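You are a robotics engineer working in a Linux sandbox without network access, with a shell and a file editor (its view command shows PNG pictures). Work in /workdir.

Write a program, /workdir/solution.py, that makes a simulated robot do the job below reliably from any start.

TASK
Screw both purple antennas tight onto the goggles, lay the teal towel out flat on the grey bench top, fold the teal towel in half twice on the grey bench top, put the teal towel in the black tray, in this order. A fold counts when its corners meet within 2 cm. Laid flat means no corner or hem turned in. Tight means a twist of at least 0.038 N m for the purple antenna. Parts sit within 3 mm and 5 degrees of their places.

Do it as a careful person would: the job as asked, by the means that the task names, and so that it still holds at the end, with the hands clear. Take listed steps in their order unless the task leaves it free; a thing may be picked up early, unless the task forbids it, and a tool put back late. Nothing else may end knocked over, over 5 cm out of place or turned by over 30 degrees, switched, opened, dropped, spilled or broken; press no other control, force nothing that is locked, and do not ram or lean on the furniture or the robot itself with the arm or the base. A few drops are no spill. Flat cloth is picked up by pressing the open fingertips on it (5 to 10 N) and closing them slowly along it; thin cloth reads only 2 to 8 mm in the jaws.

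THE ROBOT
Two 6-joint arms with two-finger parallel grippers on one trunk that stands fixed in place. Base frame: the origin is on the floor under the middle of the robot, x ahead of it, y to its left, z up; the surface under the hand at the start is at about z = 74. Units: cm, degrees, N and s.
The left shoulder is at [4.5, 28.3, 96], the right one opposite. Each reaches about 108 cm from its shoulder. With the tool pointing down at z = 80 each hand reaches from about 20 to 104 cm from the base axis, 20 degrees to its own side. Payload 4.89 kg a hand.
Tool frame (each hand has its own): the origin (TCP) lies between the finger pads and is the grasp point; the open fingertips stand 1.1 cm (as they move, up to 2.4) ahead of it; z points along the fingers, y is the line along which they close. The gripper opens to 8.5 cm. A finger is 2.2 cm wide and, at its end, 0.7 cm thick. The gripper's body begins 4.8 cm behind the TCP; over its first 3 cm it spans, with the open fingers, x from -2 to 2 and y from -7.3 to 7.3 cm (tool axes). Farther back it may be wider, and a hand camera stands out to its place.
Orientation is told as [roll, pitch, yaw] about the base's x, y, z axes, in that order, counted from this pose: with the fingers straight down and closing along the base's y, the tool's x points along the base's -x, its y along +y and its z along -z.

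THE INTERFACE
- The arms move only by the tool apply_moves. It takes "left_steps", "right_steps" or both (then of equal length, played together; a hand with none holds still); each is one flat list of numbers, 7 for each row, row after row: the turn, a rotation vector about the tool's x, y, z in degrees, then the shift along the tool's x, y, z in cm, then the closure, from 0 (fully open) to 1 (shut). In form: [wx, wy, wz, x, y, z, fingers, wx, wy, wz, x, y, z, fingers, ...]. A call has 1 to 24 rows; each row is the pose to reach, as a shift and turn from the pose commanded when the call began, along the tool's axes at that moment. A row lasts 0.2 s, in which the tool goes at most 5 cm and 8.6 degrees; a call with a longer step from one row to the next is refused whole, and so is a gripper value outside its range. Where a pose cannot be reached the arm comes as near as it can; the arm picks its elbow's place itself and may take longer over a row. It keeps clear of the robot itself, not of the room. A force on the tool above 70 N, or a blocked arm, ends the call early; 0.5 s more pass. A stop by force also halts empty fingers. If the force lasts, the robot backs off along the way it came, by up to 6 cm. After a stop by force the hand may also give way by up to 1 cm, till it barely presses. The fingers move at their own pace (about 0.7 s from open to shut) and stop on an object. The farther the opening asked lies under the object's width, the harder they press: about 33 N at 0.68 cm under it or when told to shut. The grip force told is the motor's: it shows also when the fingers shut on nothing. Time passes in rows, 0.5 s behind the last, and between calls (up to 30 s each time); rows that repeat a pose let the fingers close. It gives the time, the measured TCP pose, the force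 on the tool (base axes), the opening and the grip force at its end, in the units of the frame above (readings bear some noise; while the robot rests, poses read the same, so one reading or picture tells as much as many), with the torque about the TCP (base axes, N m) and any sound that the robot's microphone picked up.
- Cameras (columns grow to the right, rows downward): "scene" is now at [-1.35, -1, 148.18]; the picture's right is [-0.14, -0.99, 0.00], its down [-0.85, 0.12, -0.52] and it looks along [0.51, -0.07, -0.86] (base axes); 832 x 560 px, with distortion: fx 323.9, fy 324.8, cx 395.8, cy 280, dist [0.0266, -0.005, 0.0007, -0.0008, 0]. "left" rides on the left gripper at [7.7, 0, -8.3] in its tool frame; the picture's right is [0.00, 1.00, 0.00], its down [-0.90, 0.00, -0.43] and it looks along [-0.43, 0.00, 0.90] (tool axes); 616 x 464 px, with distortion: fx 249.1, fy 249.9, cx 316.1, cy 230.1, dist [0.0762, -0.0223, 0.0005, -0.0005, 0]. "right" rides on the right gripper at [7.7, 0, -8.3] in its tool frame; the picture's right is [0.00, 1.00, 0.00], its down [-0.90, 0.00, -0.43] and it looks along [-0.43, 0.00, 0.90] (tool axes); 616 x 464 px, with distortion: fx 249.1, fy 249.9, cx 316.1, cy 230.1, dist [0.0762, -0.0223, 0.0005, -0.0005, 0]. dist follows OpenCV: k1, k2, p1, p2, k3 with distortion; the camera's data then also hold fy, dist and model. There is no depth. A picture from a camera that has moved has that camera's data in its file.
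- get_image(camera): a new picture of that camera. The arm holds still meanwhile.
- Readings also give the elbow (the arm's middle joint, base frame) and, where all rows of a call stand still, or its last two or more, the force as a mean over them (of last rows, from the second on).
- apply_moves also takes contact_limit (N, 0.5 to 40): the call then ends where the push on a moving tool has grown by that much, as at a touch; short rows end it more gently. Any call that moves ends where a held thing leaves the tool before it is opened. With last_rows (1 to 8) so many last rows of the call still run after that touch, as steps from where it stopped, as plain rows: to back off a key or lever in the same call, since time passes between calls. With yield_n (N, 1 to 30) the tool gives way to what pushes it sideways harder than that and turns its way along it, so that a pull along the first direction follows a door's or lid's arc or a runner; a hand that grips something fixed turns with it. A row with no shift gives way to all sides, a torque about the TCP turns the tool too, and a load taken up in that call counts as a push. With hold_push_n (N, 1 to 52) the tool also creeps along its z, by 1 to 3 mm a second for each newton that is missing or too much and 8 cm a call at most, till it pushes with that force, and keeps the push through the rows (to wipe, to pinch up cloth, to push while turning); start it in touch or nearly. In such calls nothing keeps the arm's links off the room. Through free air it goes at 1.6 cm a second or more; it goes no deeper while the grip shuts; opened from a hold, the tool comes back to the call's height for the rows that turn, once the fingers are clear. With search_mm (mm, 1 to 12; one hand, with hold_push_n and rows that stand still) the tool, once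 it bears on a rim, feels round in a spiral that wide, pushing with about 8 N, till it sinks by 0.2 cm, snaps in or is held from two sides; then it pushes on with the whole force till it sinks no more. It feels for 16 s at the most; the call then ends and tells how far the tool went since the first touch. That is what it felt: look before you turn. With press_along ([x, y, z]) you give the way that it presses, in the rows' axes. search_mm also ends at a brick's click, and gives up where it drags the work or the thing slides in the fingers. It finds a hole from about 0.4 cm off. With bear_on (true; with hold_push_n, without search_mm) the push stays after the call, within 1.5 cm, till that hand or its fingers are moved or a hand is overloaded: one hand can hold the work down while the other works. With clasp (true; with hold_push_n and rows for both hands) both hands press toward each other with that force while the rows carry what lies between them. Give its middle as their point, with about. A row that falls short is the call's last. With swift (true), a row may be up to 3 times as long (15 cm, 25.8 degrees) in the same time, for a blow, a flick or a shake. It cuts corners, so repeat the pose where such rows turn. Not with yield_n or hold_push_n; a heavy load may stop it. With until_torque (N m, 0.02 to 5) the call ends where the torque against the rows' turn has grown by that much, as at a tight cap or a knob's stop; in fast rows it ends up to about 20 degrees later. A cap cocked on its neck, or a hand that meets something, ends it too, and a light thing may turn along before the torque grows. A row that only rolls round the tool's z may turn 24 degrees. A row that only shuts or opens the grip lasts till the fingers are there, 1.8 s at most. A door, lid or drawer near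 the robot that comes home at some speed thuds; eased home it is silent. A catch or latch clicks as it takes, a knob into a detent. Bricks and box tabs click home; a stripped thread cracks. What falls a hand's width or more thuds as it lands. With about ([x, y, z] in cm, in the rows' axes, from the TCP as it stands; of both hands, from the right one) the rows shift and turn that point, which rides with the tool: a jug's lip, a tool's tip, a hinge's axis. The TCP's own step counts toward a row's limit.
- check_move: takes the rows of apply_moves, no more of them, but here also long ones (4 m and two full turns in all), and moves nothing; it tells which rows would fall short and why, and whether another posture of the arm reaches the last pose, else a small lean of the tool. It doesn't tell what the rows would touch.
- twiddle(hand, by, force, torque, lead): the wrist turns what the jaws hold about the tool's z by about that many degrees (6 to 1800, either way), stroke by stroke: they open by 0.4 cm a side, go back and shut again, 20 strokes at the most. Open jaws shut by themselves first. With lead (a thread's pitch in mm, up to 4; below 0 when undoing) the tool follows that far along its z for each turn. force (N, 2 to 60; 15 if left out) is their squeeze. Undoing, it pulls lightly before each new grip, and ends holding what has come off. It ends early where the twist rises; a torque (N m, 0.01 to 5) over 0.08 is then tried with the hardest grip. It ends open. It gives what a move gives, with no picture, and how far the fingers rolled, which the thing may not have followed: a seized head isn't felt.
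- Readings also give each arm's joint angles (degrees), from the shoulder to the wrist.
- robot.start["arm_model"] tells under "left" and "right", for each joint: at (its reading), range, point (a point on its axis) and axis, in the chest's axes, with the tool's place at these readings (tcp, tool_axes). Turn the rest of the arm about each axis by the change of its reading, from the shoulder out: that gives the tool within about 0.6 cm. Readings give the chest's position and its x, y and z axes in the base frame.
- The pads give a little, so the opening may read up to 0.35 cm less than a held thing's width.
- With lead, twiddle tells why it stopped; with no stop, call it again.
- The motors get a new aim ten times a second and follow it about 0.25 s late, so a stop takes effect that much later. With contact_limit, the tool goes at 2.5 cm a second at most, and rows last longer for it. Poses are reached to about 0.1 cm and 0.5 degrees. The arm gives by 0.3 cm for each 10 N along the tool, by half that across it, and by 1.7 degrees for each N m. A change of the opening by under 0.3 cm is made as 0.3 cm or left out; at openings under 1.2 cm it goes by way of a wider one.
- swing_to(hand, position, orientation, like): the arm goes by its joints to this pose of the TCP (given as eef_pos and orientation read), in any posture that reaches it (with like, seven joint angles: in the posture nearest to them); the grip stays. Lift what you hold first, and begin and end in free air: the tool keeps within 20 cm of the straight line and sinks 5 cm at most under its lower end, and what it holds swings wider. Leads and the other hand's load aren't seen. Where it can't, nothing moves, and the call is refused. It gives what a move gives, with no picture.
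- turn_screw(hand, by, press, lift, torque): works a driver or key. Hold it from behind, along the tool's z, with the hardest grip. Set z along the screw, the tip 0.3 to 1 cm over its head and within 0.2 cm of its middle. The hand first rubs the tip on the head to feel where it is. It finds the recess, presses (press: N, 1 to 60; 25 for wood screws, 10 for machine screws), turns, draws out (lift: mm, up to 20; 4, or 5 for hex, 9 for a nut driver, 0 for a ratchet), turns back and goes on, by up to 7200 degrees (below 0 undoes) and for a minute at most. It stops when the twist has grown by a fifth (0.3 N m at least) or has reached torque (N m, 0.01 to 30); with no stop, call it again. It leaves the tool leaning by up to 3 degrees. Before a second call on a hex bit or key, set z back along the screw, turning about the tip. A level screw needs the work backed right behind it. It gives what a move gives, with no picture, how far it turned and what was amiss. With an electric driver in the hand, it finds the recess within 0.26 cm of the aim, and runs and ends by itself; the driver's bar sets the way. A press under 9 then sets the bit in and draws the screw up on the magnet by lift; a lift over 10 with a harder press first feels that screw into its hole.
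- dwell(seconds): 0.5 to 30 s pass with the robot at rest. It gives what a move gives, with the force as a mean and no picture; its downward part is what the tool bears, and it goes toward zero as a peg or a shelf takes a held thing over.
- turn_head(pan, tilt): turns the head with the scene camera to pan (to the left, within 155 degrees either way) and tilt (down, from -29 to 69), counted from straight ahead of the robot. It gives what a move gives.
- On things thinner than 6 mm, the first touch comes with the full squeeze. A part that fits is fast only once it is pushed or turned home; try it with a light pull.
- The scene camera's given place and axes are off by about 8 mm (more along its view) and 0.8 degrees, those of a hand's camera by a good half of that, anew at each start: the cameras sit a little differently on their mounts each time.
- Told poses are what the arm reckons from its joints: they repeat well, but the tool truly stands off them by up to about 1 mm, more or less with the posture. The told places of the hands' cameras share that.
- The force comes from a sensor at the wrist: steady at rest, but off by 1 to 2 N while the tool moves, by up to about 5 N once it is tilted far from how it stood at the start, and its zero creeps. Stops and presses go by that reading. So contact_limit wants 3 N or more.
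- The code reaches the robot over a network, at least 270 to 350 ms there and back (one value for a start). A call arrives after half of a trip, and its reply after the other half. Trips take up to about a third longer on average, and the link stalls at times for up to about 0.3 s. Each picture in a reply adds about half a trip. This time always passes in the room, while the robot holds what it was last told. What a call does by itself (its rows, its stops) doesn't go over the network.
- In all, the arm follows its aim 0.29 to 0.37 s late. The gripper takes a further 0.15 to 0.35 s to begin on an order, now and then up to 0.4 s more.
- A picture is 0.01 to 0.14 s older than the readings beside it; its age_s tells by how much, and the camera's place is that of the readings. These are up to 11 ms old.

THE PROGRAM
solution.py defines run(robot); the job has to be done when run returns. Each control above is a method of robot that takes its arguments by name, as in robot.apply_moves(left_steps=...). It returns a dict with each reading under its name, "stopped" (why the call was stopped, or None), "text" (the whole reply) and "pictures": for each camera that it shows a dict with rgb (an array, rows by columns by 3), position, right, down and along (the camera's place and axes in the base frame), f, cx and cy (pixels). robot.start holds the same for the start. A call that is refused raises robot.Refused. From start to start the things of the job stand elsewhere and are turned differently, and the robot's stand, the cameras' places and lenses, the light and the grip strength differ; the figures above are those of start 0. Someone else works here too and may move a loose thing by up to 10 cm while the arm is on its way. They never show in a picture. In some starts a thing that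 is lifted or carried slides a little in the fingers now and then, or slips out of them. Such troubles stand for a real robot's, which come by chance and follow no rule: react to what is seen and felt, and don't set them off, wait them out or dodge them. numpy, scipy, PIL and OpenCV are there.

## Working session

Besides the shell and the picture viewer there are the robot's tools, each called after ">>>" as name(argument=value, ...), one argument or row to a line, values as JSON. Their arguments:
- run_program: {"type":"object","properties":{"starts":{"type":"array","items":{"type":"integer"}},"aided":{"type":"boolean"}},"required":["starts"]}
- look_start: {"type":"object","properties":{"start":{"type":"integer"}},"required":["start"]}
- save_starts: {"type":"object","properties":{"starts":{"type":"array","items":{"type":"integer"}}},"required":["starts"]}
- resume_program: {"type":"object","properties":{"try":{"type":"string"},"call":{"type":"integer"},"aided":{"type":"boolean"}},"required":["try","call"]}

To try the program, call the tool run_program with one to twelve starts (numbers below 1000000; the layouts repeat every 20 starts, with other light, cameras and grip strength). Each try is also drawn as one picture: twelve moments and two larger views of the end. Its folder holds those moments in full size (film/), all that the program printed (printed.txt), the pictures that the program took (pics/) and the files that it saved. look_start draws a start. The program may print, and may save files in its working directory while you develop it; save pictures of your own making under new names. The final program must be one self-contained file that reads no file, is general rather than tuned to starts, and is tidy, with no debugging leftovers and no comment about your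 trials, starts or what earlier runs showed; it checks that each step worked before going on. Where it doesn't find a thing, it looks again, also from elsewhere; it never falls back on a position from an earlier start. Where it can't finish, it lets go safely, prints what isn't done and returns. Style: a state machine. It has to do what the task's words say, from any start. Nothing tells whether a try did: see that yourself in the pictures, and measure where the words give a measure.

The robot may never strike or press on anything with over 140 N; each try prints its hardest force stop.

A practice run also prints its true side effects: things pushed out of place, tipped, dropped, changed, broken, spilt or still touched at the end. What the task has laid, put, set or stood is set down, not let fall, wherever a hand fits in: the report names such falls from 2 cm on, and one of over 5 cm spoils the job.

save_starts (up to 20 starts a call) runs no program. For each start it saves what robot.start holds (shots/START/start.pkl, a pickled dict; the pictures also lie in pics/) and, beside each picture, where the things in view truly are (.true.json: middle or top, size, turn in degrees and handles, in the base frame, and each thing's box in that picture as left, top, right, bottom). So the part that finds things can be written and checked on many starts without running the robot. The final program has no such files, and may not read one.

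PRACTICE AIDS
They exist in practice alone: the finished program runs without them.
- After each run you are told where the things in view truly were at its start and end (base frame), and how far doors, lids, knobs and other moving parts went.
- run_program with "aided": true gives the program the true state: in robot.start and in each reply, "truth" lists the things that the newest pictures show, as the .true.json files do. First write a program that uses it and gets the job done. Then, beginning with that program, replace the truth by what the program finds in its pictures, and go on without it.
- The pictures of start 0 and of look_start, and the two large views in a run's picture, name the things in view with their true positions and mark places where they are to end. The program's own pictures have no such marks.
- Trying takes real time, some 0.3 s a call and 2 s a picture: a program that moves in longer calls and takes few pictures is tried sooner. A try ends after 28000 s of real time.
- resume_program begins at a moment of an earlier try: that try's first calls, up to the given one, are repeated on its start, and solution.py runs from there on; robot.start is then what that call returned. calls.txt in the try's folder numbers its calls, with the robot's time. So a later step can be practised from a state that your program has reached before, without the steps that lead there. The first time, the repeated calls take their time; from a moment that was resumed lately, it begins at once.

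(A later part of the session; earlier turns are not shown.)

```bash
cd /workdir && ls src dev && wc -l src/*.py && cat src/a_head.py src/b_view.py
```

```text
dev:
base0.py
before_scene.py
build.sh
col.py
crop.py
e1.py
e10.py
e11.py
e12.py
e13.py
e14.py
e15.py
e16.py
e17.py
e18.py
e19.py
e2.py
e20.py
e21.py
e22.py
e23.py
e24.py
e25.py
e26.py
e27.py
e28.py
e29.py
e3.py
e30.py
e31.py
e32.py
e33.py
e34.py
e35.py
e36.py
e37.py
e38.py
e39.py
e4.py
e40.py
e41.py
e42.py
e5.py
e6.py
e7.py
e8.py
e9.py
f2.py
f3.py
f_antenna_055.py
fix.py
g_towel_029.py
g_towel_032.py
g_towel_043.py
g_towel_045.py
g_towel_047.py
g_towel_052.py
g_towel_055.py
g_towel_old.py
last.sh
lg.sh
load.py
lookpics.py
looks.py
mont.py
nth.py
pick.py
t1.py
t10.py
t11.py
t2.py
t3.py
t4.py
t5.py
t6.py
t7.py
t8.py
t9.py
t_mount.py
t_mount2.py
util.py

src:
a_head.py
b_view.py
c_arms.py
d_cloth.py
e_site.py
f_antenna.py
g_towel.py
h_main.py
   92 src/a_head.py
  159 src/b_view.py
  176 src/c_arms.py
  165 src/d_cloth.py
  168 src/e_site.py
  292 src/f_antenna.py
  442 src/g_towel.py
  197 src/h_main.py
 1691 total
"""Screw two antennas onto video goggles, then spread, fold and stow a towel.

Lengths are in cm, angles in degrees, forces in N; places are in the base frame.
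"""
import itertools

import cv2
import numpy as np
from scipy import ndimage, optimize, spatial
from scipy.spatial.transform import Rotation

LEFT, RIGHT = "left", "right"
HANDS = (LEFT, RIGHT)
SIDE = {LEFT: 1.0, RIGHT: -1.0}
UP = np.array([0.0, 0.0, 1.0])
FINGERS_DOWN = np.diag([-1.0, 1.0, -1.0])

# The gripper.
JAW_MAX = 8.5
PAD_HALF_WIDTH = 1.1
TIP_OPEN, TIP_SHUT = 1.1, 2.4
CLEAR_ROWS = 268  # Above this row of a hand's picture the fingers hide nothing.

# The arm: from the TCP to the wrist, the wrist's two offsets, and the two long links nearly stretched.
HAND_LENGTH, WRIST_BACK, WRIST_OFFSET, ARM_SPAN = 24.2, 10.0, 13.4, 80.0
ARM_NEAR = 30.5  # Low over the bench the wrist comes no nearer to the arm's root.

# The things of the job.
BENCH_ABOUT = 74.0
TOWEL_LONG, TOWEL_SHORT, CLOTH = 43.8, 29.4, 0.3
TRAY_LONG, TRAY_SHORT, TRAY_HEIGHT = 28.5, 21.5, 3.5
GOGGLES_LONG, GOGGLES_SHORT, GOGGLES_TOP = 17.2, 11.9, 4.2
STUD_GAP, STUD_FORWARD, STUD_TOP = 11.0, 3.4, 5.2
CAP_WIDTH, CAP_TO_NUT, CAP_OVER_FOOT, ANTENNA_LENGTH = 1.66, 2.85, 3.6, 4.6
LYING_SLOPE, SEATED_FOOT, THREAD_LEAD_MM, TIGHT_TWIST = 3.0, 4.6, 0.7, 0.055


class Setback(Exception):
    """A step did not work; the state machine decides how to go on."""


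# ---------------------------------------------------------------- geometry

def wrap(angle, period=360.0):
    return (angle + period / 2) % period - period / 2


def norm(v):
    return float(np.linalg.norm(v))


def unit(v):
    return np.asarray(v, float) / max(norm(v), 1e-9)


def azimuth(v):
    return float(np.degrees(np.arctan2(v[1], v[0])))


def heading(angle):
    return np.array([np.cos(np.radians(angle)), np.sin(np.radians(angle))])


def at(xy, z):
    return np.array([xy[0], xy[1], z], float)


def raised(places, z):
    return np.concatenate([places, np.full(np.shape(places)[:-1] + (1,), z)], axis=-1)


def turn(axis, angle):
    return Rotation.from_rotvec(unit(axis) * angle, degrees=True).as_matrix()


def attitude(yaw=0.0, tilt=0.0, toward=0.0):
    """Tool axes: turned by yaw, the fingers tilted from straight down toward an azimuth."""
    return turn(at(heading(toward - 90.0), 0.0), tilt) @ turn(UP, yaw) @ FINGERS_DOWN


def split_attitude(axes):
    """The yaw and the tilt (a level rotation vector) that make up these tool axes."""
    axis = np.cross(UP, -axes[:, 2])
    tilt = unit(axis) * np.degrees(np.arctan2(norm(axis), -axes[2, 2]))
    level = Rotation.from_rotvec(-tilt, degrees=True).as_matrix() @ axes @ FINGERS_DOWN
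    return azimuth(level[:, 0]), tilt


def tip_length(opening):
    """How far the fingertips stand ahead of the TCP."""
    return TIP_SHUT - (TIP_SHUT - TIP_OPEN) * (opening / JAW_MAX) ** 2.2


# ---------------------------------------------------------------- pictures

# Each paint as a direction in the plane of (log R/G, log B/G), with the spread
# of that direction and the least strength that counts.
PAINTS = {
    "teal": (181.0, 13.0, 0.30),
    "purple": (61.0, 20.0, 0.40),
    "gold": (-77.0, 10.0, 0.38),
    "wood": (-57.0, 11.0, 0.24),
    "orange": (-40.0, 14.0, 0.50),
}


class View:
    """A picture with its camera; mount corrects the camera's told pose."""

    def __init__(self, picture, mount=None):
        self.rgb = picture["rgb"]
        self.lens = np.array([[picture["f"], 0, picture["cx"]],
                              [0, picture.get("fy", picture["f"]), picture["cy"]], [0, 0, 1.0]])
        self.dist = np.array(picture.get("dist", np.zeros(5)), float)
        told = np.column_stack([picture["right"], picture["down"], picture["along"]])
        self.axes = Rotation.from_matrix(told).as_matrix()
        self.position = np.array(picture["position"], float)
        if mount is not None:
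            self.position = self.position + self.axes @ mount[:3]
            self.axes = self.axes @ Rotation.from_rotvec(mount[3:], degrees=True).as_matrix()
        smooth = cv2.GaussianBlur(self.rgb.astype(np.float32), (0, 0), 0.8) + 6.0
        self.light = smooth.mean(axis=2)
        self.chroma = np.log(smooth[..., [0, 2]] / smooth[..., 1:2])
        grey = (np.linalg.norm(self.chroma, axis=2) < 0.25) & (self.light > 55) & (self.light < 235)
        self.grey = 120.0
        if grey.sum() > 2000:
            self.chroma -= np.median(self.chroma[grey], axis=0)
            self.grey = float(np.median(self.light[grey]))

    def pixels(self, in_camera):
        """Pixels of points given in the camera's own axes."""
        depth = np.maximum(in_camera[..., 2], 1e-3)
        x, y = in_camera[..., 0] / depth, in_camera[..., 1] / depth
        k1, k2, p1, p2, k3 = self.dist
        r2 = np.minimum(x * x + y * y, 3.5)
        gain = 1 + r2 * (k1 + r2 * (k2 + r2 * k3))
        u = x * gain + 2 * p1 * x * y + p2 * (r2 + 2 * x * x)
        v = y * gain + 2 * p2 * x * y + p1 * (r2 + 2 * y * y)
        return np.stack([u, v], axis=-1) * np.diag(self.lens)[:2] + self.lens[:2, 2]

    def project(self, points):
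        return self.pixels((np.asarray(points, float) - self.position) @ self.axes)

    def rays(self, pixels):
        flat = cv2.undistortPoints(np.array(pixels, float).reshape(-1, 1, 2), self.lens, self.dist)
        return np.column_stack([flat.reshape(-1, 2), np.ones(len(flat))]) @ self.axes.T

    def on_plane(self, pixels, z):
        """The places (x, y) at height z that these pixels show."""
        rays = self.rays(pixels)
        reach = (z - self.position[2]) / np.minimum(rays[:, 2:], -1e-3)
        return (self.position + rays * reach)[:, :2]

    def paint(self, name):
        direction, spread, least = PAINTS[name]
        a, b = self.chroma[..., 0], self.chroma[..., 1]
        off = np.abs(wrap(np.degrees(np.arctan2(b, a)) - direction))
        return (off < spread) & (np.hypot(a, b) > least) & (self.light > 0.2 * self.grey)

    def spots(self, name, least=3, last_row=CLEAR_ROWS):
        """The middle pixel of each patch of a paint."""
        mask = cv2.morphologyEx(self.paint(name).astype(np.uint8), cv2.MORPH_CLOSE, np.ones((3, 3), np.uint8))
        contours = cv2.findContours(mask, cv2.RETR_EXTERNAL, cv2.CHAIN_APPROX_SIMPLE)[0]
        moments = [cv2.moments(cv2.convexHull(contour)) for contour in contours]
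        middles = [np.array([m["m10"], m["m01"]]) / m["m00"] for m in moments if m["m00"] >= least]
        return [middle for middle in middles if middle[1] < last_row]

    def places(self, name, z):
        """Where the patches of a paint lie if they are at this height."""
        return [self.on_plane(spot, z)[0] for spot in self.spots(name)]

    def look_up(self, image, places, z):
        """The values of an image at places of this height; nan where those are out of sight."""
        pixels = self.project(raised(places, z))
        in_sight = np.all((pixels >= 0) & (pixels < (self.light.shape[1] - 1, CLEAR_ROWS)), axis=-1)
        return np.where(in_sight, sample(image.astype(np.float32), pixels), np.nan)

    def blackness(self):
        return np.clip((0.62 - self.light / self.grey) / 0.2, 0.0, 1.0) * (np.linalg.norm(self.chroma, axis=2) < 0.3)

    def clutter(self):
        """Where something other than the bare bench shows."""
        return (np.linalg.norm(self.chroma, axis=2) > 0.2) | (self.light < 0.45 * self.grey) | (self.light > 1.45 * self.grey)


def grid(middle, half, cell):
    ticks = np.arange(-half, half + cell / 2, cell)
    return middle + np.stack(np.meshgrid(ticks, ticks, indexing="ij"), axis=-1)


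def sightings(views, name):
    """The points at which the lines of sight to patches of a paint meet, one line from each of two views."""
    points = []
    for spots in itertools.product(*(view.spots(name, 25) for view in views)):
        across = [np.eye(3) - np.outer(*[unit(view.rays(spot)[0])] * 2) for view, spot in zip(views, spots)]
        point = np.linalg.solve(sum(across), sum(part @ view.position for part, view in zip(across, views)))
        if norm(across[0] @ (point - views[0].position)) < 0.6:
            points.append(point)
    return points


def sample(image, pixels):
    """Values of an image between its pixels."""
    return ndimage.map_coordinates(image, [pixels[..., 1], pixels[..., 0]], order=1, mode="nearest")


def pad_outline(opening):
    """Points on the rims of the two open pads, with the way out of the pad, in the tool frame."""
    points, outward = [], []
    for y in (-opening / 2, opening / 2):
        for x in np.linspace(-0.75, 0.75, 10):
            points.append((x, y, TIP_OPEN))
            outward.append((0, 0, 1))
        for z in np.linspace(TIP_OPEN - 3.3, TIP_OPEN - 0.5, 10):
            points += [(-PAD_HALF_WIDTH, y, z), (PAD_HALF_WIDTH, y, z)]
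            outward += [(-1, 0, 0), (1, 0, 0)]
    return np.array(points, float), np.array(outward, float)


def fit_mount(view, tcp, axes, opening):
    """The hand camera's mounting error (shift, turn) from where it sees the pads; also the fit's contrast."""
    points, outward = pad_outline(opening)
    rim = (points @ axes.T + tcp - view.position) @ view.axes
    beyond = rim + 0.01 * outward @ axes.T @ view.axes
    along = view.pixels(rim + 0.01 * np.cross(outward, (0, 1, 0)) @ axes.T @ view.axes) - view.pixels(rim)
    normal = np.stack([-along[:, 1], along[:, 0]], axis=1) / np.linalg.norm(along, axis=1, keepdims=True)
    normal *= np.sign(np.sum(normal * (view.pixels(beyond) - view.pixels(rim)), axis=1))[:, None]

    def contrast(pixels, image, step):
        inside, outside = sample(image, pixels - step * normal), sample(image, pixels + step * normal)
        return (outside - inside) / (outside + inside)

    steps = np.arange(-1.5, 1.51, 0.1)
    shifts = np.stack(np.meshgrid(steps[3:-3], steps[3:-3], steps, indexing="ij"), axis=-1).reshape(-1, 3)
    scores = np.minimum(contrast(view.pixels(rim - shifts[:, None]), view.light, 2.5), 0.3).mean(axis=1)
    mount = np.concatenate([shifts[np.argmax(scores)], np.zeros(3)])

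    def seen(m):
        return view.pixels((rim - m[:3]) @ Rotation.from_rotvec(m[3:], degrees=True).as_matrix())

    offsets = np.arange(-4.0, 4.01, 0.1)
    for _ in range(2):
        probes = seen(mount) + offsets[:, None, None] * normal
        slope = sample(view.light, probes + normal) - sample(view.light, probes - normal)
        edges = probes[np.argmax(slope, axis=0), np.arange(len(rim))]
        mount = optimize.least_squares(
            lambda m: np.concatenate([np.sum((seen(m) - edges) * normal, axis=1) / 0.3, m[3:] / (0.15, 0.15, 0.5)]),
            mount, loss="soft_l1").x
    misfit = np.abs(np.sum((seen(mount) - edges) * normal, axis=1))
    return mount, float(np.mean(misfit < 0.8))
```

```bash
cd /workdir && cat src/c_arms.py src/d_cloth.py
```

```text
# ---------------------------------------------------------------- the arms

class Pose:
    """A place and attitude of a TCP, with the jaws' opening."""

    def __init__(self, position, axes, opening):
        self.position, self.axes, self.opening = np.array(position, float), axes, float(opening)

    def but(self, position=None, axes=None, opening=None, shift=(0, 0, 0)):
        return Pose((self.position if position is None else np.array(position, float)) + shift,
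                    self.axes if axes is None else axes, self.opening if opening is None else opening)


class Arms:
    """Moves the two hands between poses of the base frame and takes their pictures."""

    def __init__(self, robot):
        self.robot = robot
        self.reading = robot.dwell(seconds=0.5)
        self.aim = {hand: self.measured(hand) for hand in HANDS}
        self.mount = {}
        self.root = {hand: np.array([6.0, 42.0 * SIDE[hand], 0.0]) + self.reading["chest position"] for hand in HANDS}

    def measured(self, hand, opening=None):
        axes = Rotation.from_euler("xyz", self.reading[hand + "_orientation"], degrees=True).as_matrix()
        return Pose(self.reading[hand + "_eef_pos"], axes @ FINGERS_DOWN,
                    min(self.width(hand), JAW_MAX) if opening is None else opening)

    def width(self, hand):
        return self.reading[hand + "_gripper_width"]

    def holds(self, hand):
        return self.aim[hand].opening < 0.1 and self.width(hand) > 0.1

    def force(self, hand):
        return np.array(self.reading[hand + "_ft_force"], float)

    def yaw(self, hand):
        return split_attitude(self.aim[hand].axes)[0]

    def facing(self, hand, position):
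        """The yaw at which the wrist stands in the middle of its range."""
        out = position[:2] - self.root[hand][:2]
        return azimuth(out) + SIDE[hand] * np.degrees(np.arcsin(min(1.0, WRIST_OFFSET / norm(out))))

    def wrist_turn(self, hand, position, yaw):
        return wrap(yaw - self.facing(hand, position))

    def easier_yaw(self, hand, place, yaw, later_place=None, later_turn=0.0):
        """The yaw or its opposite, whichever leaves the wrist more room here and after a later turn."""
        swing = 0.0 if later_place is None else wrap(self.facing(hand, later_place) - self.facing(hand, place))

        def strain(choice):
            now = self.wrist_turn(hand, place, choice)
            return max(abs(now), abs(now + later_turn - swing))

        return min((yaw, yaw + 180.0), key=strain)

    def reaches(self, hand, position, axes=FINGERS_DOWN):
        wrist = position - HAND_LENGTH * axes[:, 2]
        across = at(heading(self.facing(hand, wrist) + 90.0), 0.0)
        wrist = wrist + WRIST_BACK * unit(np.cross(across, axes[:, 2])) + SIDE[hand] * WRIST_OFFSET * across
        return norm(wrist - self.root[hand]) < ARM_SPAN

    def cramped(self, hand, position, axes=FINGERS_DOWN):
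        """By how much the wrist would stand too near the arm's root."""
        out = position - HAND_LENGTH * axes[:, 2] - self.root[hand]
        return ARM_NEAR - 0.4 * max(out[2] - 7.0, 0.0) - norm(out[:2])

    def upright(self, hand, position, yaw, opening):
        """A pose with the fingers down, or leaning as little as the arm's reach demands."""
        position = np.array(position, float)
        cramped = self.cramped(hand, position)
        if cramped > 0:
            tilt = np.degrees(np.arcsin(min(cramped / HAND_LENGTH, 0.8)))
            return Pose(position, attitude(yaw, tilt, azimuth(self.root[hand] - position)), opening)
        for tilt in range(0, 65, 5):
            axes = attitude(yaw, tilt, self.facing(hand, position))
            if self.reaches(hand, position, axes):
                return Pose(position, axes, opening)
        raise Setback("a place is out of reach")

    def paths(self, goals, step, least=1):
        """Rows that lead the hands through their poses in step, the wrists staying within their range."""
        goals = {hand: goal if isinstance(goal, list) else [goal] for hand, goal in goals.items()}
        rows, last = {hand: [] for hand in goals}, dict(self.aim)
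        for k in range(max(map(len, goals.values()))):
            legs, count = {}, least
            for hand, poses in goals.items():
                goal = poses[min(k, len(poses) - 1)]
                start, end = self.coordinates(hand, last[hand]), self.coordinates(hand, goal)
                legs[hand], last[hand] = (start, end - start), goal
                shift, rotation = norm((end - start)[:3]), norm((end - start)[3:6])
                only_rolls = len(goals) == 1 and norm((end - start)[:5]) < 1e-6
                count = max(count, int(np.ceil(max(shift / step, rotation / (22.0 if only_rolls else 7.6)))))
            for hand, (start, change) in legs.items():
                for q in start + change * np.arange(1, count + 1)[:, None] / count:
                    lean = Rotation.from_rotvec([q[3], q[4], 0], degrees=True).as_matrix()
                    rows[hand].append(Pose(q[:3], lean @ attitude(q[5]), q[6] if least > 1 else last[hand].opening))
        return rows

    def coordinates(self, hand, pose):
        yaw, tilt = split_attitude(pose.axes)
        yaw = self.facing(hand, pose.position) + self.wrist_turn(hand, pose.position, yaw)
        return np.concatenate([pose.position, tilt[:2], [yaw, pose.opening]])

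    def numbers(self, hand, rows):
        base, flat = self.aim[hand], []
        for row in rows:
            flat += [*Rotation.from_matrix(base.axes.T @ row.axes).as_rotvec(degrees=True),
                     *(base.axes.T @ (row.position - base.position)), np.clip(1 - row.opening / JAW_MAX, 0, 1)]
        return [float(value) for value in flat]

    def note(self, reply, hands=()):
        """Take in a reply; the named hands are aimed anew at where they stand."""
        self.reading = reply
        for hand in hands:
            self.aim[hand] = self.measured(hand, self.aim[hand].opening)
        return reply

    def rest(self, seconds=0.5, hands=()):
        self.note(self.robot.dwell(seconds=seconds), hands)

    def miss(self, hand, pose):
        """How far the hand stands from a pose: cm, degrees."""
        now = self.measured(hand)
        return np.array([norm(now.position - pose.position),
                         np.degrees(Rotation.from_matrix(now.axes.T @ pose.axes).magnitude())])

    def play(self, rows, **options):
        """Play the hands' rows together; returns why they ended early, or None."""
        length = len(next(iter(rows.values())))
        size = int(np.ceil(length / np.ceil(length / 24)))
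        for first in range(0, length, size):
            part = {hand: poses[first:first + size] for hand, poses in rows.items()}
            steps = {hand + "_steps": self.numbers(hand, poses) for hand, poses in part.items()}
            self.reading = reply = self.robot.apply_moves(**steps, **options)
            self.aim.update({hand: poses[-1] for hand, poses in part.items()})
            stopped = reply["stopped"]
            if stopped or "hold_push_n" in options:
                self.note(reply, part)
            elif any(np.any(self.miss(hand, self.aim[hand]) > (1.2, 4.0)) for hand in part):
                self.note(reply, part)
                stopped = "the arm fell short"
            if stopped:
                log("STOP", stopped[:140], reply["text"][:0 if "left the tool" in stopped else 900].replace("\n", " | "))  # dev
                return stopped
        return None

    def move(self, goals, step=4.5):
        """Move through free air; goals maps each hand to a pose or a list of poses."""
        stopped = self.play(self.paths(goals, step))
        if stopped:
            raise Setback("a move was stopped: " + stopped)

    def touch(self, hand, depth, step=0.2):
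        """Sink by this much at most; returns whether the hand met something."""
        return bool(self.play(self.paths({hand: self.aim[hand].but(shift=-depth * UP)}, step), contact_limit=3.0))

    def jaws(self, openings, rows=1, **options):
        goals = {hand: self.aim[hand].but(opening=width) for hand, width in openings.items()}
        return self.play(self.paths(goals, 1.0, least=rows), **options)

    def view(self, camera):
        return View(self.robot.get_image(camera=camera)["pictures"][camera], self.mount.get(camera))

    def calibrate(self, hand):
        """Learn how the camera sits on the open hand; returns whether the pads showed well enough."""
        self.mount.pop(hand, None)
        self.rest()
        pose = self.measured(hand)
        self.mount[hand], agreement = fit_mount(self.view(hand), pose.position, pose.axes, self.width(hand))
        log("mount", hand, self.mount[hand].round(2), agreement)  # dev
        return agreement > 0.35


# ---------------------------------------------------------------- seeing the towel

class Corner:
    """A tip of the towel's outline, with the way into the cloth."""

    def __init__(self, tip, inward, angle=90.0):
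        self.tip, self.inward, self.angle = np.array(tip, float), unit(inward), angle


class Towel:
    """What one picture shows of the towel as it lies at a height."""

    SPACING = 0.1

    def __init__(self, view, z):
        self.view, self.z = view, z
        paint = cv2.morphologyEx(view.paint("teal").astype(np.uint8), cv2.MORPH_CLOSE, np.ones((3, 3), np.uint8))
        paint = cv2.GaussianBlur(cv2.morphologyEx(paint, cv2.MORPH_OPEN, np.ones((3, 3), np.uint8)) * 255, (0, 0), 0.9)
        fine = cv2.resize(paint, None, fx=3, fy=3, interpolation=cv2.INTER_LINEAR) > 175
        contours = cv2.findContours(fine.astype(np.uint8), cv2.RETR_EXTERNAL, cv2.CHAIN_APPROX_NONE)[0]
        contours = [c for c in contours if cv2.contourArea(c) > 2000]
        if not contours:
            raise Setback("the towel is not in view")
        pixels = (max(contours, key=cv2.contourArea)[:, 0] - 1.0) / 3
        self.whole = bool(np.all(pixels > 2) and np.all(pixels < np.array(paint.shape[::-1]) - 3))
        ring = view.on_plane(pixels, z)
        self.area = cv2.contourArea(ring.astype(np.float32), oriented=True)
        if self.area < 0:
            ring, self.area = ring[::-1], -self.area
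        ring = ndimage.gaussian_filter1d(ring, 2.0, axis=0, mode="wrap")
        arc = np.concatenate([[0], np.cumsum(np.minimum(np.linalg.norm(np.diff(ring, axis=0), axis=1), 2.0))])
        even = np.arange(0, arc[-1], self.SPACING)
        self.ring = np.column_stack([np.interp(even, arc, ring[:, 0]), np.interp(even, arc, ring[:, 1])])
        self.middle = (self.ring.min(axis=0) + self.ring.max(axis=0)) / 2

    @classmethod
    def seen(cls, view, z):
        """The towel in this view, or None."""
        try:
            return cls(view, z)
        except Setback:
            return None

    def distance(self, points):
        """How far points lie from the outline."""
        return spatial.cKDTree(self.ring).query(points)[0]

    def corners(self, chord=4.0):
        """The outline's outward corners."""
        count = int(chord / self.SPACING)
        ahead, behind = np.roll(self.ring, -count, axis=0) - self.ring, np.roll(self.ring, count, axis=0) - self.ring
        first = np.degrees(np.arctan2(ahead[:, 1], ahead[:, 0]))
        angle = (np.degrees(np.arctan2(behind[:, 1], behind[:, 0])) - first) % 360
        sharpest = angle == ndimage.minimum_filter1d(angle, 2 * count + 1, mode="wrap")
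        return [Corner(self.ring[k], heading(first[k] + angle[k] / 2), angle[k])
                for k in np.flatnonzero(sharpest & (angle < 135))]

    def corner_near(self, expected, within=3.0):
        """The tip that points the same way as an expected corner and lies near it."""
        offsets = self.ring - expected.tip
        near = offsets[np.linalg.norm(offsets, axis=1) < within + 3.0]
        if len(near) > 20:
            across = heading(azimuth(expected.inward) + 90)
            depth = near @ expected.inward
            cap = near[depth < depth.min() + 1.2] @ across
            tip = expected.tip + depth.min() * expected.inward + (cap.min() + cap.max()) / 2 * across
            if norm(tip - expected.tip) < within and np.ptp(cap) < 7.0:
                return Corner(tip, expected.inward, expected.angle)
        raise Setback("a corner of the towel is not where it was")

    def frame(self):
        """The corners, anticlockwise, of the four straight sides that fit the outline best."""
        box = cv2.boxPoints(cv2.minAreaRect(self.ring.astype(np.float32))).astype(float)
        if cv2.contourArea(box.astype(np.float32), oriented=True) < 0:
            box = box[::-1]
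        lines = []
        for start, end in zip(box, np.roll(box, -1, axis=0)):
            along, inward = unit(end - start), heading(azimuth(end - start) + 90)
            run, depth = (self.ring - start) @ along / norm(end - start), (self.ring - start) @ inward
            side = (run > 0.15) & (run < 0.85) & (depth < 4.0)
            slope, gap = np.polyfit(run[side], depth[side], 1) if side.sum() > 20 else (0.0, 0.0)
            lines.append((start + gap * inward, end - start + slope * inward))
        return np.array([p + u * np.linalg.solve(np.column_stack([u, -v]), q - p)[0]
                         for (p, u), (q, v) in zip(lines[-1:] + lines[:-1], lines)])

    def misfit(self, frame):
        """How far the outline strays from a frame at the worst, corners included."""
        border = frame.astype(np.float32)
        stray = max(abs(cv2.pointPolygonTest(border, tuple(map(float, p)), True)) for p in self.ring[::5])
        return max(stray, self.distance(frame).max() - 0.3)

    def shade(self, places):
        """How much darker the cloth is at these places than around them."""
        brightness = np.log(self.view.light)
        return sample(ndimage.gaussian_filter(brightness, 4.0) - brightness, self.view.project(raised(places, self.z)))

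    def hem_shows(self, start, end):
        """The share of a line along which a hem shows, as the outline or as a shadow on cloth below."""
        line = start + np.linspace(0.1, 0.9, 40)[:, None] * (end - start)
        strip = line[:, None] + np.linspace(-2.8, 2.8, 29)[:, None] * heading(azimuth(end - start) + 90)
        inside = self.distance(strip) > 0.8
        return float(np.mean(((self.shade(strip) * inside).max(axis=1) > 0.03) | (self.distance(line) < 1.6)))

    def creased(self, frame, margin=2.2):
        """The area within a frame, away from its sides, that the shadows of hems and creases cover."""
        first, second = frame[1] - frame[0], frame[3] - frame[0]
        a, b = np.meshgrid(*(np.arange(margin, norm(side) - margin, 0.25) / norm(side) for side in (first, second)))
        places = frame[0] + a[..., None] * first + b[..., None] * second
        places += (a * b)[..., None] * (frame[2] - frame[1] - second)
        return float(np.sum(self.shade(places) > 0.04)) * 0.25 ** 2

    def lies_as(self, short, long, slack):
        """Whether the outline is that of a smooth rectangle of this size."""
        frame = self.frame()
        sides = np.sort(sides_of(frame))
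        return bool(np.all(np.abs(sides - (short, short, long, long)) < 2 * slack) and self.misfit(frame) < slack)

    def lies_flat(self):
        return (self.lies_as(TOWEL_SHORT, TOWEL_LONG, 1.55) and self.area > 0.95 * TOWEL_SHORT * TOWEL_LONG
                and self.creased(self.frame()) < 4.0)

    def soundest_hem(self):
        """Of a nearly open towel, the corners of the long side that is least cut short."""
        frame = self.frame()
        corners = [corner_of(frame, k) for k in range(4)]
        for corner in corners:
            corner.tip = self.ring[np.argmin(self.ring @ corner.inward)]
        gaps = np.maximum(self.distance(frame), 1.3)
        k = min(range(4), key=lambda k: max(gaps[k], gaps[(k + 1) % 4])
                + 0.5 * abs(norm(corners[k].tip - corners[(k + 1) % 4].tip) - TOWEL_LONG))
        return corners[k], corners[(k + 1) % 4]

    def long_hems(self):
        """Pairs of corners that a long hem joins, the cloth to the left of the way from first to second."""
        corners, hems = self.corners(), []
        for first, second in itertools.permutations(corners, 2):
            way = azimuth(second.tip - first.tip)
            leans = wrap(azimuth(first.inward) - way), wrap(way + 180 - azimuth(second.inward))
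            fits = abs(norm(second.tip - first.tip) - TOWEL_LONG) < 3.5 and all(-5 < lean < 75 for lean in leans)
            if fits and any(c.angle > 75 and abs(lean - c.angle / 2) < 14 for c, lean in zip((first, second), leans)):
                hems.append((self.hem_shows(first.tip, second.tip), first, second))
        return sorted(hems, key=lambda hem: -hem[0])

    def hem_to_lay_by(self, trust_folds):
        """The corners of a long hem by which the towel can be laid flat, or None."""
        if self.area > 0.85 * TOWEL_SHORT * TOWEL_LONG:
            return self.soundest_hem()
        hems = [hem for hem in self.long_hems() if hem[0] > 0.6 and trust_folds]
        return max(hems, key=lambda hem: hem[0] - 0.01 * (abs(hem[1].angle - 90) + abs(hem[2].angle - 90)))[1:] if hems else None


def sides_of(frame):
    return np.linalg.norm(np.roll(frame, -1, axis=0) - frame, axis=1)


def corner_of(frame, k):
    return Corner(frame[k % 4], unit(frame[(k + 1) % 4] - frame[k % 4]) + unit(frame[(k - 1) % 4] - frame[k % 4]))


def right_end(frame, length):
    """The index of the frame's corner that begins its right-hand end, an end between sides of this length."""
    ends = [k for k in range(4) if abs(sides_of(frame)[k - 1] - length) < 3.5]
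    return min(ends, key=lambda k: frame[k, 1] + frame[(k + 1) % 4, 1])
```

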